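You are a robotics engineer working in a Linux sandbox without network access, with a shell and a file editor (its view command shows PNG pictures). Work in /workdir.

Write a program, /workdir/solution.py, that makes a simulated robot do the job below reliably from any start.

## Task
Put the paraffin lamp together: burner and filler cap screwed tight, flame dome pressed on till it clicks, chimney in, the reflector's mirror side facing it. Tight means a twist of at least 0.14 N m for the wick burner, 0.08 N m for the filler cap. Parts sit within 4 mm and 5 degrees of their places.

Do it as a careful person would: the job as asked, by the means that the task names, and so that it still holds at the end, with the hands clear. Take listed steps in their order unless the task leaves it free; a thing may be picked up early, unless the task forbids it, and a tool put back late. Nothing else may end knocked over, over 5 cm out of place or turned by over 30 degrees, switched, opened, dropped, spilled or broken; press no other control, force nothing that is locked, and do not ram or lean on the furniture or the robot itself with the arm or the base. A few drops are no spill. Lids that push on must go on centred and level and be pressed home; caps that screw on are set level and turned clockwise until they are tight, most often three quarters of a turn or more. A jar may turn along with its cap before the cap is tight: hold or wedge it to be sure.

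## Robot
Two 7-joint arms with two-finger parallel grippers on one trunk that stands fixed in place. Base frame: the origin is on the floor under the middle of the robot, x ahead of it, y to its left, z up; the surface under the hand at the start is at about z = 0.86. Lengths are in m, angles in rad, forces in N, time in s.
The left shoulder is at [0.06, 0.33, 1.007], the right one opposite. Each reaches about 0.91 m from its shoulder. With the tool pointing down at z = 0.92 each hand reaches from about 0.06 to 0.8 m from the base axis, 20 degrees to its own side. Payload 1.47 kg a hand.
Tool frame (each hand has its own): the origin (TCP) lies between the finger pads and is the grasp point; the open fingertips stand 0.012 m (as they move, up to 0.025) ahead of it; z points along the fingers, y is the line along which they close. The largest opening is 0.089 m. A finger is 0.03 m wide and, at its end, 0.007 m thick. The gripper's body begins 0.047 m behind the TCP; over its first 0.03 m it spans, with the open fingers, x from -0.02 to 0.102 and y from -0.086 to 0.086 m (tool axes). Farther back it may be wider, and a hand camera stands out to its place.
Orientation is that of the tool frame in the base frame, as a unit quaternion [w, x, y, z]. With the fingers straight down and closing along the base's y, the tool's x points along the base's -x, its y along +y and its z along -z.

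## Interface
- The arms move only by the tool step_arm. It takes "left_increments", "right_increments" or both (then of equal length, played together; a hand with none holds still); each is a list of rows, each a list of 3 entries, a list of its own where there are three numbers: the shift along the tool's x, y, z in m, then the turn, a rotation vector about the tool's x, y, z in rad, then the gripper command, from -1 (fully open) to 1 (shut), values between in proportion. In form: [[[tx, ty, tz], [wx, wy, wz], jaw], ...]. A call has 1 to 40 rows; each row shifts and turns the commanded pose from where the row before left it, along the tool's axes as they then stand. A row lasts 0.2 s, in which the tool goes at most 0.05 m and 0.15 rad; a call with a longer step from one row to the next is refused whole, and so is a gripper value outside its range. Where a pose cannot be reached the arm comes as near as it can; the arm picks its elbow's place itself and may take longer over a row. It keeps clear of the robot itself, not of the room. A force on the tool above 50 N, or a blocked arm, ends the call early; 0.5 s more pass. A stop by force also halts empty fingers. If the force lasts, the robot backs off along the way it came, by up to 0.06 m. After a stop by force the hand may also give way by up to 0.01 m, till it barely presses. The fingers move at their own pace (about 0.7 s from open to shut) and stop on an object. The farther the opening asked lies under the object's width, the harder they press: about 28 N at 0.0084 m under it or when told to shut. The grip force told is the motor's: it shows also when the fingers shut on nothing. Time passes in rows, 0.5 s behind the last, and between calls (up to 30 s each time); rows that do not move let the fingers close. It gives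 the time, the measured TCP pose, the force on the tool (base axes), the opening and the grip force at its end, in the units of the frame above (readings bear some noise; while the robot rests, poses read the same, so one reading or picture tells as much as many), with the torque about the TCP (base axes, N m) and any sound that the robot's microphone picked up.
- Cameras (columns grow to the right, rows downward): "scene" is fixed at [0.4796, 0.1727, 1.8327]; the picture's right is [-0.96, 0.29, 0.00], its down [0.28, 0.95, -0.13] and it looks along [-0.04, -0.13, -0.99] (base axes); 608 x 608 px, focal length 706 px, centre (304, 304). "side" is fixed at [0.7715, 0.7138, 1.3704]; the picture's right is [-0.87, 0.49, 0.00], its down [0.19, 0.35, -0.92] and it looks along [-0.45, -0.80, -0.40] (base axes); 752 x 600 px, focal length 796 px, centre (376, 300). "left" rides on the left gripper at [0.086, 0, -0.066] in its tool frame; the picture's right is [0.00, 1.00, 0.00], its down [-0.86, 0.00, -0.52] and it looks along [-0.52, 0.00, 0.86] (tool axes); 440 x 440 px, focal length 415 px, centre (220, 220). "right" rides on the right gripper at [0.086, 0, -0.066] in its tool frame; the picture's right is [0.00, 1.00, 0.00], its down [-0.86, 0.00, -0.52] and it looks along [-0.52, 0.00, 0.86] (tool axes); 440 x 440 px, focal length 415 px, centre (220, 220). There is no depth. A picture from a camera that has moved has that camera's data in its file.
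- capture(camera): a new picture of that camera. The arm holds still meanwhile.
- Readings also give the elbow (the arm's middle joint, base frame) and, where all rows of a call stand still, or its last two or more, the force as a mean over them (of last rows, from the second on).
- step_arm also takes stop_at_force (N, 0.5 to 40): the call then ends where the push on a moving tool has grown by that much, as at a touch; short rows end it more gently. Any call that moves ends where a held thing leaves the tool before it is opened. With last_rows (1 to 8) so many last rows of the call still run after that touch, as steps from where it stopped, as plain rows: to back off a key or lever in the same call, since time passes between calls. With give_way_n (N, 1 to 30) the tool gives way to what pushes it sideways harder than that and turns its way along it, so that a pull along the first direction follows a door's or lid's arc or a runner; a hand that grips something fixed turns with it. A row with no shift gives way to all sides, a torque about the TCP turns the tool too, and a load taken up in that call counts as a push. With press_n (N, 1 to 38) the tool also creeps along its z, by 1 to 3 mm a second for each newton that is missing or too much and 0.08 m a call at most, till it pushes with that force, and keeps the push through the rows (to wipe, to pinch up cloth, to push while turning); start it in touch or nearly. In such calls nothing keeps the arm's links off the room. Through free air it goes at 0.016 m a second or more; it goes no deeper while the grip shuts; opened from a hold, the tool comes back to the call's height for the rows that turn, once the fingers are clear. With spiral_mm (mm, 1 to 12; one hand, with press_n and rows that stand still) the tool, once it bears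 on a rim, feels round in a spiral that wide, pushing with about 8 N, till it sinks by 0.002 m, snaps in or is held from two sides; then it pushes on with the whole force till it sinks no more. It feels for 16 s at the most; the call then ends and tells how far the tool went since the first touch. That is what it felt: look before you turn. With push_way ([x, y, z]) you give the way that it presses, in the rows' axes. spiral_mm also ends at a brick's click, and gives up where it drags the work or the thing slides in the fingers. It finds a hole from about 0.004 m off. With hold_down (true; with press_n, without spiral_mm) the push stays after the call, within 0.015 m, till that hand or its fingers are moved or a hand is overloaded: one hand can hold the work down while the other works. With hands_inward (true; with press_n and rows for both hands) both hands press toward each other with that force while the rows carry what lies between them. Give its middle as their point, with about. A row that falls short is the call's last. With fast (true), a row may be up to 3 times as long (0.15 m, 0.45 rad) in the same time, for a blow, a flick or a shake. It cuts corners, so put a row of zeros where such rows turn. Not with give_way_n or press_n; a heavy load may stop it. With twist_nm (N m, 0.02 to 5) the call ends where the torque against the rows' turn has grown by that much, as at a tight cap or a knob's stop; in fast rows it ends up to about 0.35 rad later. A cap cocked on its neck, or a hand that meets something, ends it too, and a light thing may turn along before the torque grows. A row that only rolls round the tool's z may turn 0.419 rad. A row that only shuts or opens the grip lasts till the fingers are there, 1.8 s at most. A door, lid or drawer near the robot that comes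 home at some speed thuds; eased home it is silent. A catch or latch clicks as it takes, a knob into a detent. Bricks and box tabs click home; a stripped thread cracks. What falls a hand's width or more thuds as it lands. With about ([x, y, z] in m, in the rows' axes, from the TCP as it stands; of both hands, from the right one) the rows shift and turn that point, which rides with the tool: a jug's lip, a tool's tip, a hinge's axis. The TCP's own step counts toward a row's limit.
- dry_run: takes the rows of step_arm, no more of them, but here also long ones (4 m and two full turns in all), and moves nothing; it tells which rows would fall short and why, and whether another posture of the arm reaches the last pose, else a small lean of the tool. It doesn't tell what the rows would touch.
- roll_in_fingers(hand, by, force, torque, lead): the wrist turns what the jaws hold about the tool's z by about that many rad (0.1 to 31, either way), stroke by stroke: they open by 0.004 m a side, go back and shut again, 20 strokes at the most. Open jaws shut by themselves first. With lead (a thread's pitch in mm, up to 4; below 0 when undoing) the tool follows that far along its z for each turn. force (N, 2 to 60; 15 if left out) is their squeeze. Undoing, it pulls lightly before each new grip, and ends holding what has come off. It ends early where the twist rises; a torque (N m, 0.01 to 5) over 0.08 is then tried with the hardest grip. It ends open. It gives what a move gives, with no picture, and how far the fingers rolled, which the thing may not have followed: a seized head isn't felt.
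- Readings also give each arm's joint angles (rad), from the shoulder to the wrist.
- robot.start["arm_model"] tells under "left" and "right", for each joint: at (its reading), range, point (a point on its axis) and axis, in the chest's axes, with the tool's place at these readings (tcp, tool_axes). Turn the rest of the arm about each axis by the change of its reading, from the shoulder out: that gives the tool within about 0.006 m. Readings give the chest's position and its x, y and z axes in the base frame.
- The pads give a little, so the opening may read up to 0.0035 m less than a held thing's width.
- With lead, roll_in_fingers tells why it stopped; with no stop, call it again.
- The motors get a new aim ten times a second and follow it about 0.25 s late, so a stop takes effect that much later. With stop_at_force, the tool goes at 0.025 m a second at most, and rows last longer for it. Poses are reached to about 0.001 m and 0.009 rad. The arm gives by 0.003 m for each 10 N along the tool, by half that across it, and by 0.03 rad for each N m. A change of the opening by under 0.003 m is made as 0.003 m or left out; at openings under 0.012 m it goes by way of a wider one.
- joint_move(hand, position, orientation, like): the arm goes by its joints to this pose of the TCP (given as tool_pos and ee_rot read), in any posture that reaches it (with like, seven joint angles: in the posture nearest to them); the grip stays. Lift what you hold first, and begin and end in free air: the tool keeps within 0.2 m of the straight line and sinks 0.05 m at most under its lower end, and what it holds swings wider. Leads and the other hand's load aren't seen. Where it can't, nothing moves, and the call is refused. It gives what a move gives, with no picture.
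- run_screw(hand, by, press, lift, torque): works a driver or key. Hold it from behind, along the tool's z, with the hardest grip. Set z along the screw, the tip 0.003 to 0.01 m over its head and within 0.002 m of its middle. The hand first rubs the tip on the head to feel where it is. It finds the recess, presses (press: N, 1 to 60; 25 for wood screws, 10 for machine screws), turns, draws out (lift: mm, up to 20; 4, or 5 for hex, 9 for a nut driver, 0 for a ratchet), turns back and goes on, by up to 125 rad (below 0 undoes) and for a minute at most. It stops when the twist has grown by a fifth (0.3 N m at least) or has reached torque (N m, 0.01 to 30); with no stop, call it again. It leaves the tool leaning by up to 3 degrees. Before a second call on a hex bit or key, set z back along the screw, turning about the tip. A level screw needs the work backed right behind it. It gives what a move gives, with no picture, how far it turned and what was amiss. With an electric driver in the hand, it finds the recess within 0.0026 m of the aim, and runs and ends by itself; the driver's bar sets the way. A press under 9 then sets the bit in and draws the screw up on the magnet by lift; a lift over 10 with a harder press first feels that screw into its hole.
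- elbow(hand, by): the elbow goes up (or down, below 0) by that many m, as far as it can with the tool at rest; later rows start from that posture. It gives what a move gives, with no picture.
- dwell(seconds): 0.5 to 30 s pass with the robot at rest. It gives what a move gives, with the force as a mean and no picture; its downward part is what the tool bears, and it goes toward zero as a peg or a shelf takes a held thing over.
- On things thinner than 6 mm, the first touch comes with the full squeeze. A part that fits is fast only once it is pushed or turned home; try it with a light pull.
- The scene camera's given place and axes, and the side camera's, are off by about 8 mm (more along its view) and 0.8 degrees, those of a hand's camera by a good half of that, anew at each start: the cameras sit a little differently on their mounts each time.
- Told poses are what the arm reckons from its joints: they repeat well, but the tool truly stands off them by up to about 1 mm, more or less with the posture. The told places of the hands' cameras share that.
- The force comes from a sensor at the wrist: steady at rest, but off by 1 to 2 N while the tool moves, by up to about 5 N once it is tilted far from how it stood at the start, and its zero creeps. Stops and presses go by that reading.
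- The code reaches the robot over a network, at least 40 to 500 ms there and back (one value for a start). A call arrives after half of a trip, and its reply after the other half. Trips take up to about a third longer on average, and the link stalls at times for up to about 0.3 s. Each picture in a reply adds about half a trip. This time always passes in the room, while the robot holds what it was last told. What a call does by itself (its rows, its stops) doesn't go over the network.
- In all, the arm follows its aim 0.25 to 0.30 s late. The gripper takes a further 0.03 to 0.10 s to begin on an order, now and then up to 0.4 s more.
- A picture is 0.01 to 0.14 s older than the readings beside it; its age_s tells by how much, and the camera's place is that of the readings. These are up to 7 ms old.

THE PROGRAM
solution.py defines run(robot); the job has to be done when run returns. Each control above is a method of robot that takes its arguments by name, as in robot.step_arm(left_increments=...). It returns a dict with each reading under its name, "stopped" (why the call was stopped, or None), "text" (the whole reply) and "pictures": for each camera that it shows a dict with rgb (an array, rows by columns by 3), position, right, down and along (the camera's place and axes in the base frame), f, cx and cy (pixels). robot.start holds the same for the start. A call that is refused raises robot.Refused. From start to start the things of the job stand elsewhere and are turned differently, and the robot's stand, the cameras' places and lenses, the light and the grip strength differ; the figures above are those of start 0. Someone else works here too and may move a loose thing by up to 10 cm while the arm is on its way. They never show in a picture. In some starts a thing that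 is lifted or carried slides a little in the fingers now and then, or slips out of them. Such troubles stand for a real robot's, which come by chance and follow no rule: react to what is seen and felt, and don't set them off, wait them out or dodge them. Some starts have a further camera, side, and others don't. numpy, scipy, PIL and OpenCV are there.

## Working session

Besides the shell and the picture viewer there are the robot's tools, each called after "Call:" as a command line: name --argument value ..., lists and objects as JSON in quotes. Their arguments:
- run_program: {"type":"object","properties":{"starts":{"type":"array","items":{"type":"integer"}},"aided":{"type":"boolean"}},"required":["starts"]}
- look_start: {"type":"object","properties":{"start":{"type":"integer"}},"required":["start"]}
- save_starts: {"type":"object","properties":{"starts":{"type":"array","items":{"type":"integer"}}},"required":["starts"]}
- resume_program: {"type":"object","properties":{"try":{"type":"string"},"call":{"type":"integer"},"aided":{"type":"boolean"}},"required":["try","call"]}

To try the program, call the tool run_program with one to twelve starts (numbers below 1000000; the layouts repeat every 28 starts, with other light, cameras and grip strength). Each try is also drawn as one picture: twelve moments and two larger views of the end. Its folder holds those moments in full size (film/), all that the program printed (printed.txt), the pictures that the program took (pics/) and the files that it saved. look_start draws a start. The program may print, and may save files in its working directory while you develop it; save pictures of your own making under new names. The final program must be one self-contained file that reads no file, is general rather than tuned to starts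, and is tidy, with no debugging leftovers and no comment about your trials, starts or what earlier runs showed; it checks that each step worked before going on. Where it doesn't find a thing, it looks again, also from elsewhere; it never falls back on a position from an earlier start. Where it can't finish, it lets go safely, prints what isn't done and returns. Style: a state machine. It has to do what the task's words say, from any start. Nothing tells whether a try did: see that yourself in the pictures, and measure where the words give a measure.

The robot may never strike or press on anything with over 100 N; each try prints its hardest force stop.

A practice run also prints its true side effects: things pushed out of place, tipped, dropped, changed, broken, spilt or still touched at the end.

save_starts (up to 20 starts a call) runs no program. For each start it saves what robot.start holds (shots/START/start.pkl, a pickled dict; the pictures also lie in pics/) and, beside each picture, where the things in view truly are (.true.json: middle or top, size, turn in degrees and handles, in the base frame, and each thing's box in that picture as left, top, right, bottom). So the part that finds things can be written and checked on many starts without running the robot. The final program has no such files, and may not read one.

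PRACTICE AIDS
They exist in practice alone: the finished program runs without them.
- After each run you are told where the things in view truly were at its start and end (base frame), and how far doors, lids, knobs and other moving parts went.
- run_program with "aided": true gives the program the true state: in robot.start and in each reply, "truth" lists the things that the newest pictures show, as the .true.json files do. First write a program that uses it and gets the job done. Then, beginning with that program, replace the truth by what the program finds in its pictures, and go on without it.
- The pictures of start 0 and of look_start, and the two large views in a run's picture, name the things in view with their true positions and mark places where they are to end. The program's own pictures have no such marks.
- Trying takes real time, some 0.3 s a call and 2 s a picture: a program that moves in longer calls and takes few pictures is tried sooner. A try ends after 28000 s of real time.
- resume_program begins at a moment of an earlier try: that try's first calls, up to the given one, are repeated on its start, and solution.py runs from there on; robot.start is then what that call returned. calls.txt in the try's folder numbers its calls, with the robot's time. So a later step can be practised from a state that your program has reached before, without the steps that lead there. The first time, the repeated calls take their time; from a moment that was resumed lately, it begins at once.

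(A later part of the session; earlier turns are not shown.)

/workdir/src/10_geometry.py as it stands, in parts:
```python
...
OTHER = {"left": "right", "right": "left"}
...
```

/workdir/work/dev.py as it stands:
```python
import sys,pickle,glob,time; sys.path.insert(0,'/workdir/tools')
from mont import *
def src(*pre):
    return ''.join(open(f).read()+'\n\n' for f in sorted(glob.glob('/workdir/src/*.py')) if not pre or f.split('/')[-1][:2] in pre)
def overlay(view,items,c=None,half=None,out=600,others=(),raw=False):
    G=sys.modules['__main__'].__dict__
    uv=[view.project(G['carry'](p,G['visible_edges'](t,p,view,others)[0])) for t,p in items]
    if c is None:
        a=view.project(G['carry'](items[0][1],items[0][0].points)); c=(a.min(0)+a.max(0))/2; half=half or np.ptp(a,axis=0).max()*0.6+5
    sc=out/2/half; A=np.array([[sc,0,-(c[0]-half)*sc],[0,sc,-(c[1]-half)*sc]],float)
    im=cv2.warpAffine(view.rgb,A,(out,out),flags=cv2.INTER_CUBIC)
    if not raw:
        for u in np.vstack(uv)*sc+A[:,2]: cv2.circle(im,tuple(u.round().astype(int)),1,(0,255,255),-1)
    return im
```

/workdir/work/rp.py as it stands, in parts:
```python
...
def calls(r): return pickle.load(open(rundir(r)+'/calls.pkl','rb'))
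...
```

View /workdir/work/m.png

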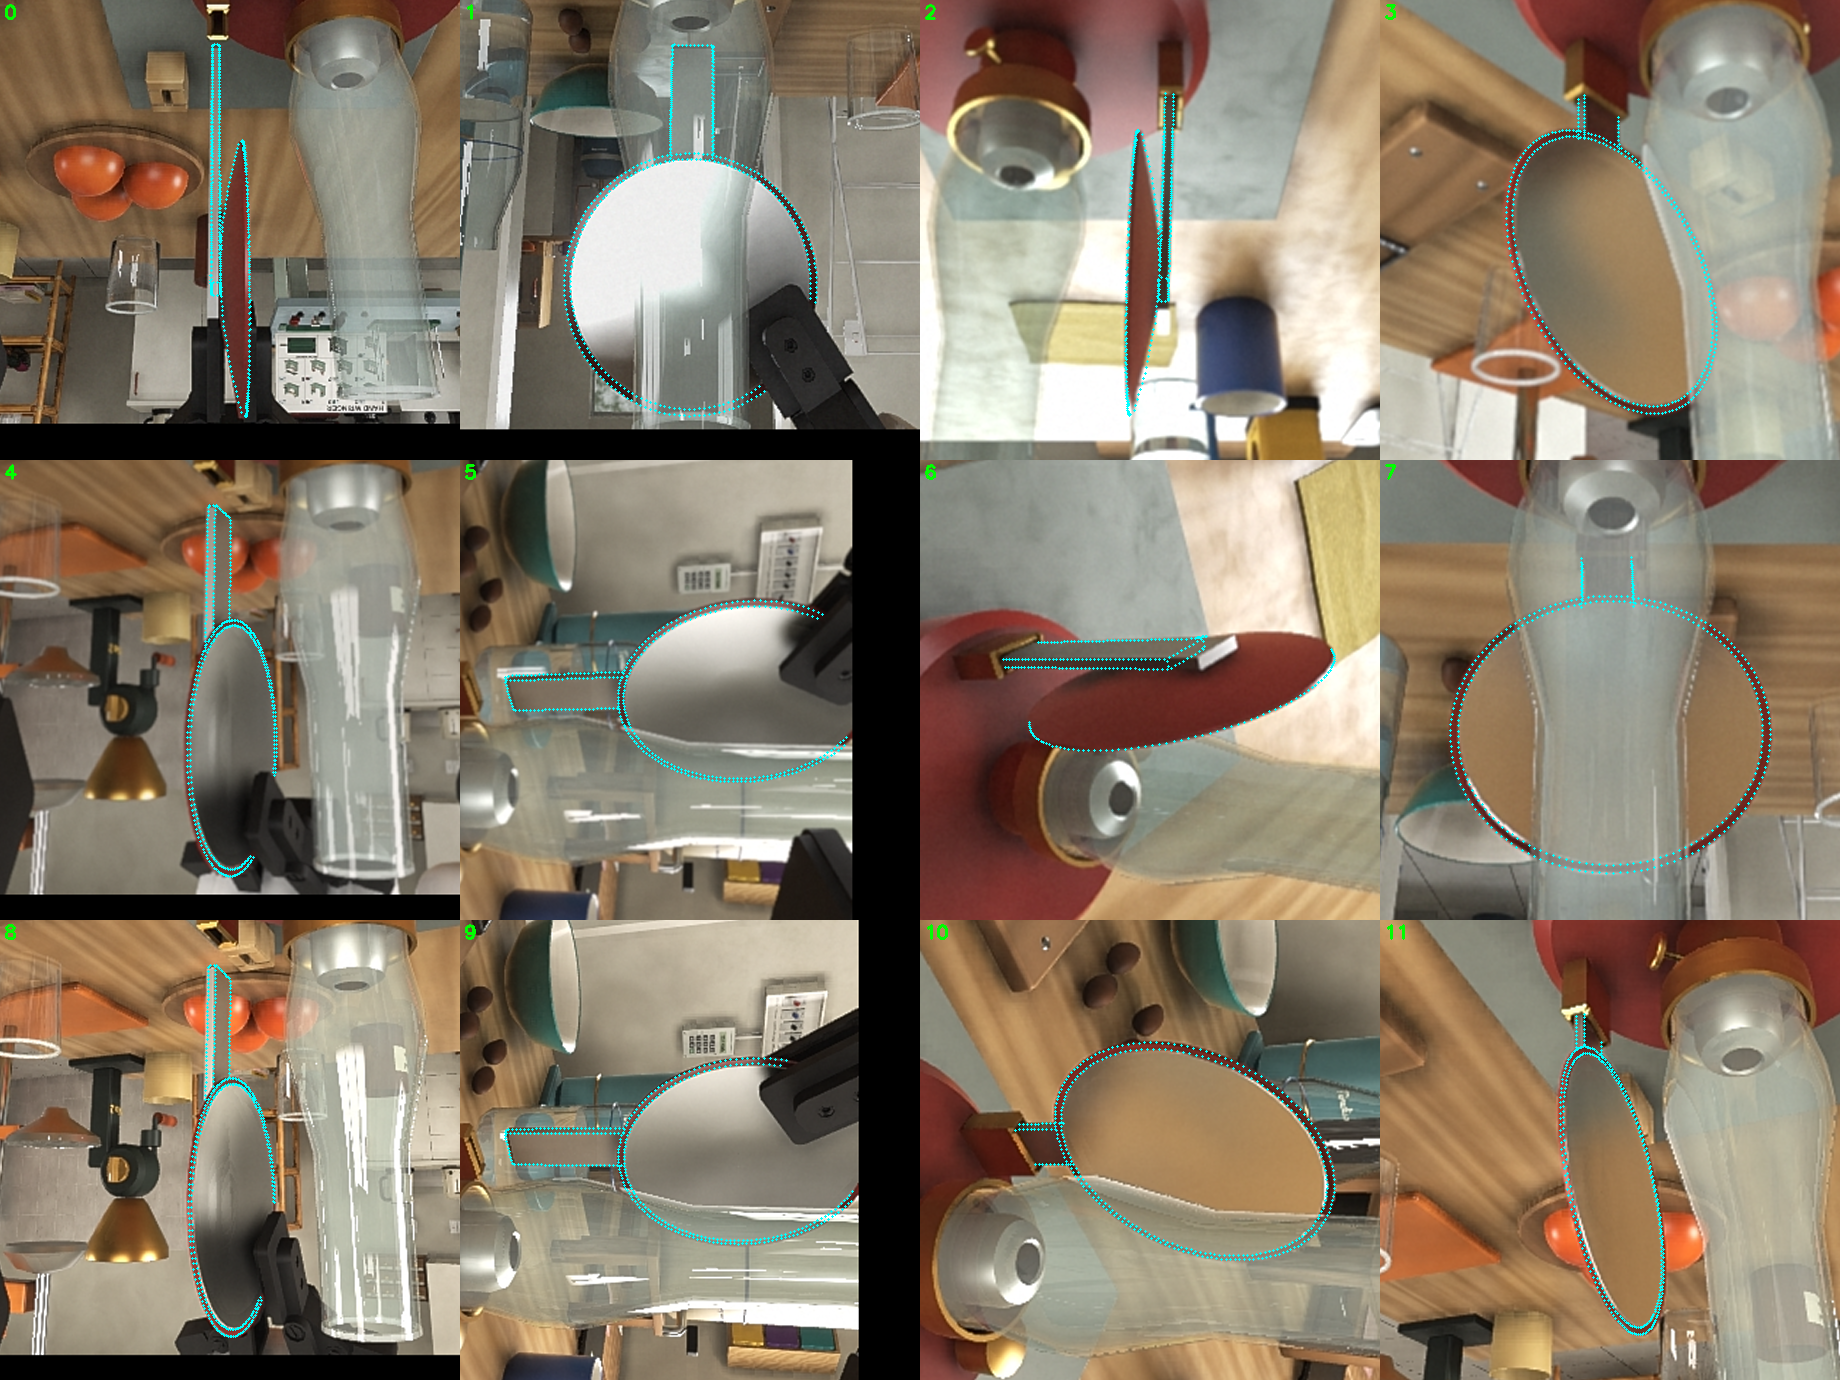

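```bash
cd /workdir; for s in 0 1 2 7 8 9 10 12 14; do echo "== $s"; grep -E "Setback|heard: [^N]|REFUSED|gone" runs/015_start$s/printed.txt | grep -v "heard: click" | cut -c1-90 | uniq -c | head -12; done; grep -B3 -A28 "PICK filler cap" runs/015_start7/printed.txt | sed -E 's/ \([0-9]+ s real\)//; s/\| tank.*//; s/ +/ /g' | cut -c1-170 | head -36
```

```text
== 0
      2 Setback: the left hand did not get through: None.
      1  627.1    #337 step_arm stop: None heard: snap
== 1
      1 Setback: the right hand did not get through: None.
      1 Setback: the fingers missed the filler cap.
      1 Setback: the right hand did not get through: None.
      1  683.2    #337 step_arm stop: None heard: snap
      1 Setback: the reflector has been moved.
== 2
      1 Setback: the left hand did not get through: None.
      1  346.6    REFUSED joint_move it found no way there; nothing moved
      1 Setback: the right hand did not get through: None.
      1  617.2    #314 step_arm stop: None heard: snap
== 7
      1 Setback: the left hand did not get through: None.
      1 Setback: the filler cap cannot be set down as it is held.
      1 Setback: the left hand did not get through: None.
      1  712.5    #387 step_arm stop: None heard: snap
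== 8
      2 Setback: the left hand did not get through: None.
      1  771.4    #410 step_arm stop: None heard: snap
      1 1091.6    #593 step_arm stop: None heard: thud
      1 Setback: the reflector does not sit right.
      6 Setback: no hand can get at the reflector.
== 9
      1 Setback: the left hand did not get through: None.
      1 Setback: the fingers missed the filler cap.
      1 Setback: the right hand did not get through: None.
      1  849.4    #406 step_arm stop: None heard: snap
      1 Setback: the chimney slipped out.
      1 Setback: the reflector has been moved.
      1 Setback: the reflector does not go in.
      1 Setback: the reflector has been moved.
      1 Setback: the reflector slipped out.
      1 Setback: the reflector does not sit right.
      2 Setback: no hand can get at the reflector.
== 10
      2 Setback: the right hand did not get through: None.
      1  705.6    #345 step_arm stop: None heard: snap
== 12
      2 Setback: the left hand did not get through: None.
      1  653.6    #317 step_arm stop: None heard: snap
== 14
      1  179.9    REFUSED joint_move it found no way there; nothing moved
      1  182.6    REFUSED joint_move it found no way there; nothing moved
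      1  183.9    REFUSED joint_move it found no way there; nothing moved
      2 Setback: the left hand did not get through: None.
      1  574.7    REFUSED joint_move it found no way there; nothing moved
      1  576.6    REFUSED joint_move it found no way there; nothing moved
      1  577.9    REFUSED joint_move it found no way there; nothing moved
      1  622.3    #327 step_arm stop: None heard: snap
 322.5 SURVEY wick burner #167
 331.6 CHOOSE filler cap #171
 331.6 plan ('left', 2.1, 'tool tilt 0', 'lean 0', 0.0266, None)
 331.6 PICK filler cap #171
 339.7 confirm #176 [-0.7 -0.1 -0.1] at [ 0.5808 -0.0553 0.8809] tilt 0.3 | err [-0.2 -0.3 -0.1] tt 0
 344.8 hold left 0.0268 part in tool [ 0. -0. 31.8] [-0. -0. -1.]
 346.2 CARRY filler cap #180
 348.9 ALIGN filler cap #181
 362.4 measure True [(183, 0.62), (187, 0.1), (191, 0.1)] misfit [ 1.6 58.2 37.9] at [0.547 0.059 0.992] tilt 37.9 | err [-0. -9. 6.] tt 0 
 362.4 hold left 0.0268 part in tool [ 2. 0.7 23.8] [ 0.609 -0.019 -0.793]
 362.4 CARRY filler cap #191
Setback: the filler cap cannot be set down as it is held.
 362.4 RECOVER filler cap #191
 362.4 CARRY filler cap #191
 371.8 LOWER filler cap #195
 376.3 #197 step_arm stop: TOUCH heard: None
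 376.3 RELEASE filler cap #197
 376.3 height 1.8 [-0.1 0.3 0.2]
 388.7 shows filler cap True [(203, 0.64), (206, 0.6)] at [0.3204 0.1273 0.868 ] tilt 0.4 | err [-0.6 0.3 -1. ] tt 0
 388.7 SURVEY filler cap #206
 395.2 CHOOSE filler cap #210
 395.2 plan ('right', 2.2, 'tool tilt 0', 'lean 0', 0.0266, None)
 395.2 PICK filler cap #210
 405.3 confirm #215 [-0.6 -0.8 -0.1] at [0.3204 0.1273 0.868 ] tilt 0.4 | err [-0.6 0.3 -1. ] tt 0
 411.0 hold right 0.0268 part in tool [ 0. -0. 31.8] [-0. 0. -1.]
 412.4 CARRY filler cap #219
 415.2 ALIGN filler cap #221
 428.2 measure True [(223, 0.6), (226, 0.47), (230, 0.34)] misfit [ 0.2 51.1 0.2] at [0.546 0.067 0.9868] tilt 0.2 | err [-1. -0. -0.2] tt 0 
 428.2 hold right 0.0268 part in tool [ 0.9 -0.4 31.3] [-0. 0. -1.]
 428.2 LOWER filler cap #230
 435.1 #232 step_arm stop: TOUCH heard: None
 435.1 RELEASE filler cap #232
 435.1 height -0.5 [-0.1 0.4 0. ]
 437.8 FASTEN filler cap #234
 437.8 SCREW filler cap #234
 437.8 stroke ('left', 0.95)
```

```bash
cd /workdir; grep -A70 "PICK chimney" runs/015_start9/printed.txt | grep -vE "hold |FASTEN|RECOVER|CHOOSE" | sed -E 's/ \([0-9]+ s real\)//; s/\| tank.*//; s/ +/ /g; s/step_arm stop: //' | cut -c1-150 | head -34; grep -B6 -A6 "reflector slipped" runs/015_start9/printed.txt | sed -E 's/ \([0-9]+ s real\)//; s/\| tank.*//; s/ +/ /g; s/step_arm stop: //' | cut -c1-150; cd work; python - <<'E'
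from rp import *
import re
for r,t0,t1 in (('015_5',132,145),('015_14',175,186),('015_14',570,580),('015_2',343,349)):
    print(r)
    for n,k,a,o in calls(r):
        if t0<=o['time_s']<=t1 and k=='joint_move':
            h=a['hand']; print(' ',n,o['time_s'],h,o[h+'_joint angles'],o[h+'_tool_pos'],'other',o[OTHER[h]+'_tool_pos'])
E
```

```text
 875.1 PICK chimney #419
 884.6 confirm #423 [-0.5 -1.8 0.7] at [0.4596 0.3805 0.8855] tilt 95.3 | err [-0.4 -1.5 -1.5] tt 96
 893.5 #427 stopped in row 4 (left hand): the held thing left the tool; the commanded pose is now the measured one heard: None
Setback: the chimney slipped out.
 895.1 SURVEY chimney #428
 915.0 shows chimney True [(435, 0.36), (438, 0.37)] at [0.4971 0.3804 0.8856] tilt 96.5 | err [ 0.1 2.4 -1.4] tt 96
 915.0 plan ('left', 0.9, 'tool tilt 21', 'lean 75', 0.0588, None)
 915.0 PICK chimney #438
 927.4 confirm #442 [-0.9 -0.2 0.7] at [0.4971 0.3804 0.8862] tilt 96.5 | err [ 0.1 2.4 -0.8] tt 96
 936.2 CARRY chimney #446
 941.5 ALIGN chimney #448
 956.9 measure True [(450, 0.38), (455, 0.33), (459, 0.36)] misfit [ 3.7 41.8 0.5] at [0.5492 0.0301 1.082 ] tilt 0.5 | err [0.2 1.1 0. ] tt 1 
 956.9 LOWER chimney #459
 965.1 #461 TOUCH heard: None
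 969.3 #463 TOUCH heard: None
 969.3 RELEASE chimney #463
 969.3 height -0.0 [-0.2 -0.6 0.9]
 972.7 CHECK chimney #465
 989.7 measure True [(472, 0.59), (476, 0.48)] misfit [ 0.5 -0.8 0. ] at [0.5463 0.0277 1.0394] tilt 0.0 | err [ 0.3 0.7 -0.6] tt 0 
 989.7 SURVEY chimney #476
 997.4 plan ('left', 0.7, 'tool tilt 33', 'lean 31', 0.0065, None)
 997.4 PICK reflector #480
1004.8 confirm #485 [ 0.4 10.2 0.2] at [0.6445 0.1776 0.9497] tilt 1.6 | err [-1.5 -2.4 -0.3] tt 2
Setback: the reflector has been moved.
1004.8 SURVEY reflector #485
1025.4 shows reflector True [(493, 0.35), (496, 0.56)] at [0.6448 0.1829 0.9494] tilt 9.2 | err [-1.2 2.9 -0.6] tt 2
1025.4 plan ('left', 0.6, 'tool tilt 51', 'lean 60', 0.0065, None)
1025.4 PICK reflector #496
1034.4 confirm #501 [-0.9 -4.7 -0.1] at [0.6448 0.1829 0.9494] tilt 9.2 | err [-1.2 2.9 -0.6] tt 2
1042.4 CARRY reflector #505
1046.5 ALIGN reflector #507
1065.3 measure True [(509, 0.41), (513, 0.54), (518, 0.49)] misfit [ 2.7 47.3 0.3] at [0.6027 0.0287 1.0525] tilt 0.3 | err [-0.3 4.7 0.5] tt 9 
1065.3 LOWER reflector #518
1073.5 #520 TOUCH heard: None
1341.8 CHOOSE reflector #669
1341.8 plan ('left', 0.7, 'tool tilt 31', 'lean 31', 0.0065, None)
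1341.8 PICK reflector #669
1349.9 confirm #673 [1.2 1.5 0. ] at [0.6436 0.1786 0.9513] tilt 1.2 | err [-2.4 -1.4 1.3] tt 2
1356.3 hold left 0.0067 part in tool [ 37.4 7.5 138. ] [-0.52 -0. -0.854]
1357.9 #677 stopped in row 4 (left hand): the held thing left the tool; the commanded pose is now the measured one heard: None
Setback: the reflector slipped out.
1357.9 RECOVER reflector #677
1359.3 SURVEY reflector #678
1378.4 shows reflector False [(686, 0.27), (689, 0.62)] at [0.6444 0.1832 0.9523] tilt 8.3 | err [-1.6 2.2 2.3] tt 2
1390.5 shows reflector True [(689, 0.59), (693, 0.56)] at [0.6441 0.1793 0.9507] tilt 0.8 | err [-1.9 -1.7 0.7] tt 2
1390.5 CHOOSE reflector #693
1390.5 plan ('left', 0.7, 'tool tilt 31', 'lean 31', 0.0065, None)
015_5
  67 137.1 left [0.703, 0.326, 0.115, 1.363, -0.553, 1.101, -0.915] [0.5827, -0.0733, 1.1246] other [0.1707, -0.5233, 1.2578]
  68 139.7 left [0.695, 0.316, 0.565, 1.431, -0.859, 1.082, 0.517] [0.4242, -0.2258, 1.141] other [0.1706, -0.5234, 1.2578]
  69 141.6 left [0.717, 0.429, 0.623, 1.555, -1.159, 1.021, 1.138] [0.4055, -0.2584, 1.0529] other [0.1706, -0.5234, 1.2579]
  70 142.9 left [0.709, 0.485, 0.672, 1.625, -1.325, 0.981, 1.459] [0.3852, -0.275, 1.0098] other [0.1706, -0.5234, 1.2578]
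  71 144.2 left [0.714, 0.518, 0.693, 1.649, -1.403, 0.977, 1.616] [0.3719, -0.2836, 0.9894] other [0.1706, -0.5234, 1.2578]
015_14
  92 177.7 right [-0.597, -0.466, 0.424, 1.782, -0.065, 1.944, 0.36] [0.3373, -0.3727, 1.1899] other [0.6002, 0.0723, 1.0288]
  93 179.9 right [-0.134, -0.358, 0.838, 1.909, -0.131, 1.796, 0.723] [0.3199, -0.1375, 1.099] other [0.6002, 0.0721, 1.0288]
  94 182.6 right [0.269, -0.066, 0.532, 2.206, -0.885, 1.944, 1.653] [0.3827, -0.2815, 1.0612] other [0.6002, 0.0722, 1.0289]
  95 183.9 right [0.463, 0.084, 0.386, 2.353, -1.264, 2.025, 2.119] [0.4246, -0.2878, 1.0577] other [0.6004, 0.0722, 1.0288]
  96 185.0 right [0.487, 0.157, 0.389, 2.428, -1.457, 2.066, 2.344] [0.4437, -0.2702, 1.0542] other [0.6003, 0.0722, 1.0288]
015_14
  295 573.2 right [-0.353, -0.461, 0.202, 1.648, -0.059, 2.023, 0.396] [0.323, -0.3698, 1.2406] other [0.6009, 0.0712, 1.0449]
  296 574.7 right [0.267, -0.379, 0.443, 1.649, -0.096, 1.943, 0.752] [0.2948, -0.1278, 1.2145] other [0.6008, 0.0712, 1.0449]
  297 576.6 right [0.431, -0.009, 0.347, 1.929, -0.637, 2.149, 1.655] [0.3512, -0.2498, 1.0932] other [0.6009, 0.071, 1.045]
  298 577.9 right [0.623, 0.176, 0.197, 2.073, -0.909, 2.251, 2.117] [0.3711, -0.2781, 1.0714] other [0.6009, 0.071, 1.0449]
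  299 579.0 right [0.654, 0.271, 0.182, 2.138, -1.044, 2.311, 2.346] [0.3828, -0.2809, 1.0673] other [0.6009, 0.071, 1.0449]
015_2
  172 343.5 left [0.543, 0.141, -0.033, 1.88, -0.632, 0.84, -1.663] [0.6112, 0.1116, 1.0175] other [0.171, -0.5233, 1.2576]
  173 346.6 left [0.435, 0.234, 0.098, 1.573, 0.003, 0.913, 0.07] [0.6134, 0.0077, 1.0823] other [0.171, -0.5232, 1.2576]
  174 348.5 left [0.389, 0.283, 0.148, 1.41, 0.335, 0.962, 0.92] [0.6093, -0.0473, 1.139] other [0.1712, -0.5232, 1.2576]
```

```bash
cd /workdir/work; cat ed.py fake.py q1.py q2.py; ls ../shots | tr '\n' ' '; ls ../runs | tr '\n' ' '
```

```text
def sub(f,a,b):
    s=open('/workdir/src/'+f).read(); assert s.count(a)==1,(f,a,s.count(a)); open('/workdir/src/'+f,'w').write(s.replace(a,b))
def cut(f,a,b,new):
    s=open('/workdir/src/'+f).read(); assert s.count(a)==1,(f,a,s.count(a)); i=s.index(a); k=s.index(b,i+1) if b else len(s); open('/workdir/src/'+f,'w').write(s[:i]+new+s[k:])
from dev import *
exec(src())
np.set_printoptions(precision=3,suppress=True,linewidth=200)
class Fake:
    class Refused(Exception): pass
    def __init__(s,st):
        s.start=load(st); s.r=dict(s.start); s.arms={h:Arm(s.start['arm_model'][h],np.array(s.start['chest position'])) for h in HANDS}; s.n=0
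    def put(s,h,q):
        a=s.arms[h]; T=a.forward(q)[0][0]; s.r=dict(s.r); s.r[h+'_joint angles']=(q*a.signs).tolist(); s.r[h+'_tool_pos']=T[:3,3].tolist(); s.r[h+'_ee_rot']=np.roll(Rotation.from_matrix(T[:3,:3]).as_quat(),1).tolist(); return s.r
    def joint_move(s,hand,position,orientation,like):
        s.n+=1; return s.put(hand,s.arms[hand].signs*like)
    def dwell(s,seconds): return s.r
    def step_arm(s,**k):
        for h in HANDS:
            if h+'_increments' in k: s.r[h+'_gripper_width']=(1-k[h+'_increments'][-1][2])/2*OPENING
        return s.r
    def capture(s,camera):
        p=dict(s.start['pictures'][camera])
        if camera in HANDS:
            T=lambda r:shift(r[camera+'_tool_pos'])@turn(Rotation.from_quat(np.roll(r[camera+'_ee_rot'],-1)).as_rotvec())
            M=T(s.r)@inv(T(s.start)); p['position']=carry(M,np.array(p['position']))[0]
            for k in('right','down','along'): p[k]=M[:3,:3]@p[k]
        return dict(pictures={camera:p})
if __name__=='__main__':
  for st in (6,):
    f=Fake(st); j=Job(f); t0=time.time(); j.park(); print('parked',f.n,time.time()-t0)
    j.eyes.find_tank(); b=j.bench; print(b.tank.pose[:3,3],b.board.pose[:3,3],time.time()-t0)
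    for h in HANDS:
        V=[]
        for k in range(4):
            t0=time.time(); n=f.n; V.append(j.eyes.visit([b.tank.cloud()],.32,V,[h],(45,60,80),[b.tank])); v=V[-1]
            print(h,f.n-n,v.pose[:3,2],v.pose[:3,1],norm(v.eye-b.tank.centre()).round(2),j.rig.joints(h),round(time.time()-t0,1))
from dev import *
exec(src('10','15','20','30','40','42','45','50','60'))
cal=pickle.load(open('scenecal.pkl','rb')); PO=pickle.load(open('poses.pkl','rb'))
class R: pass
def setup(s):
    r=R(); r.start=dict(load(s)); b=Bench(); rig=Rig(r,b)
    v=View(r.start['pictures']['scene'],Estimate([0]*6),[(Gripper.at(.088),rig.tool(h)) for h in HANDS],np.vstack([rig.balls(h) for h in HANDS])); v.told=cal[s]; v.update()
    for t in (b.board,b.tank,*b.parts): t.pose=PO[s][t.name]
    m=Palette([v],b).sort(v,b.board)
    pix=np.mgrid[:608:4,:608:4][::-1].reshape(2,-1).T; g=v.ground(pix,TABLE); v.balls=v.balls*[1,1,1,1.5]
    hid=(v.hidden(g)&(g[:,0]>b.board.pose[0,3]-.3)).reshape(152,152); hid=cv2.dilate(cv2.resize(hid.astype(np.uint8),(608,608)),np.ones((15,15)))>0
    b.clutter.carve(v,m['bare']|hid); b.clutter.rebuild(b.things())
    return b,rig,v,m
if __name__=='__main__':
  for s in eval(sys.argv[1]):
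    b,rig,v,m=setup(s); pl=Planner(rig,b); print(s,'edge',round(b.clutter.edge-b.board.pose[0,3],3))
    for p in b.parts:
        for k in range(3):
            t0=time.time()
            for trust in (1,.5,.25,.1):
                b.clutter.rebuild(b.things(),trust); P=pl.plan(p)
                if P: break
            if not P: print('   ',p.name,'NO PLAN',round(time.time()-t0,1)); break
            el=lambda T:round(np.degrees(np.arccos(-T[2,2])))
            print('   ',p.name,'trust',trust,P.hand,'cost %.1f (%.1f %.1f %.1f)'%(P.cost,P.pick.cost,P.put.cost,P.grasp.cost),'tilt',el(P.pick.path[2]),el(P.put.path[2]),'w',round(P.grasp.width,3),'' if P.spot is None else P.spot[:3,3].round(2),round(time.time()-t0,1),'s')
            if P.spot is None: break
            p.pose=P.spot
        p.mounted=True; b.move_tank(b.tank.pose)
from q1 import *
for s in eval(sys.argv[1]):
    b,rig,v,m=setup(s); T={p:p.pose for p in b.parts}
    for p in b.parts[:4]: p.pose=None
    for k in (0,3,1,2):
        p=b.parts[k]; t0=time.time(); C=patches(p,v,m[p.colour],b); rows=[]
        for st,pl in C[:8]:
            S=locate(p,resting_guesses(p,pl,b,p.radius*.5+.004,.003),[v],b.things(),keep=2)
            pts=carry(S.pose,p.points); col=sample(m[p.colour].astype(np.float32),v.project(pts)[None]).mean()
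            e=norm((p.centre(S.pose)-p.centre(T[p]))[:2]); e0=norm((pl-p.centre(T[p]))[:2])
            rows.append('%s%.2f/%.2f/%.1f/%.2f'%('*' if e<.012 else '+' if e0<.04 else ' ',st,S.agreement,S.evidence,col))
        hid=v.hidden(p.centre(T[p])[None])[0] or not v.shows(v.project(p.centre(T[p])))
        print('%2d'%s,p.name[-6:],'H' if hid else ' ',len(C),' '.join(rows[:6]),'%.1fs'%(time.time()-t0))
        p.pose=T[p]
0 1 10 11 12 13 14 15 16 17 18 19 2 20 21 22 23 24 25 26 27 31 4 5 6 7 8 9 003_start21 004_start6 005_start2 006_start2 007_start6 008_start6 009_start6 010_start27 010_start6 011_start6 012_start6 013_start6 014_start0 014_start1 014_start2 014_start6 015_start0 015_start1 015_start10 015_start11 015_start12 015_start14 015_start2 015_start4 015_start5 015_start7 015_start8 015_start9 
```

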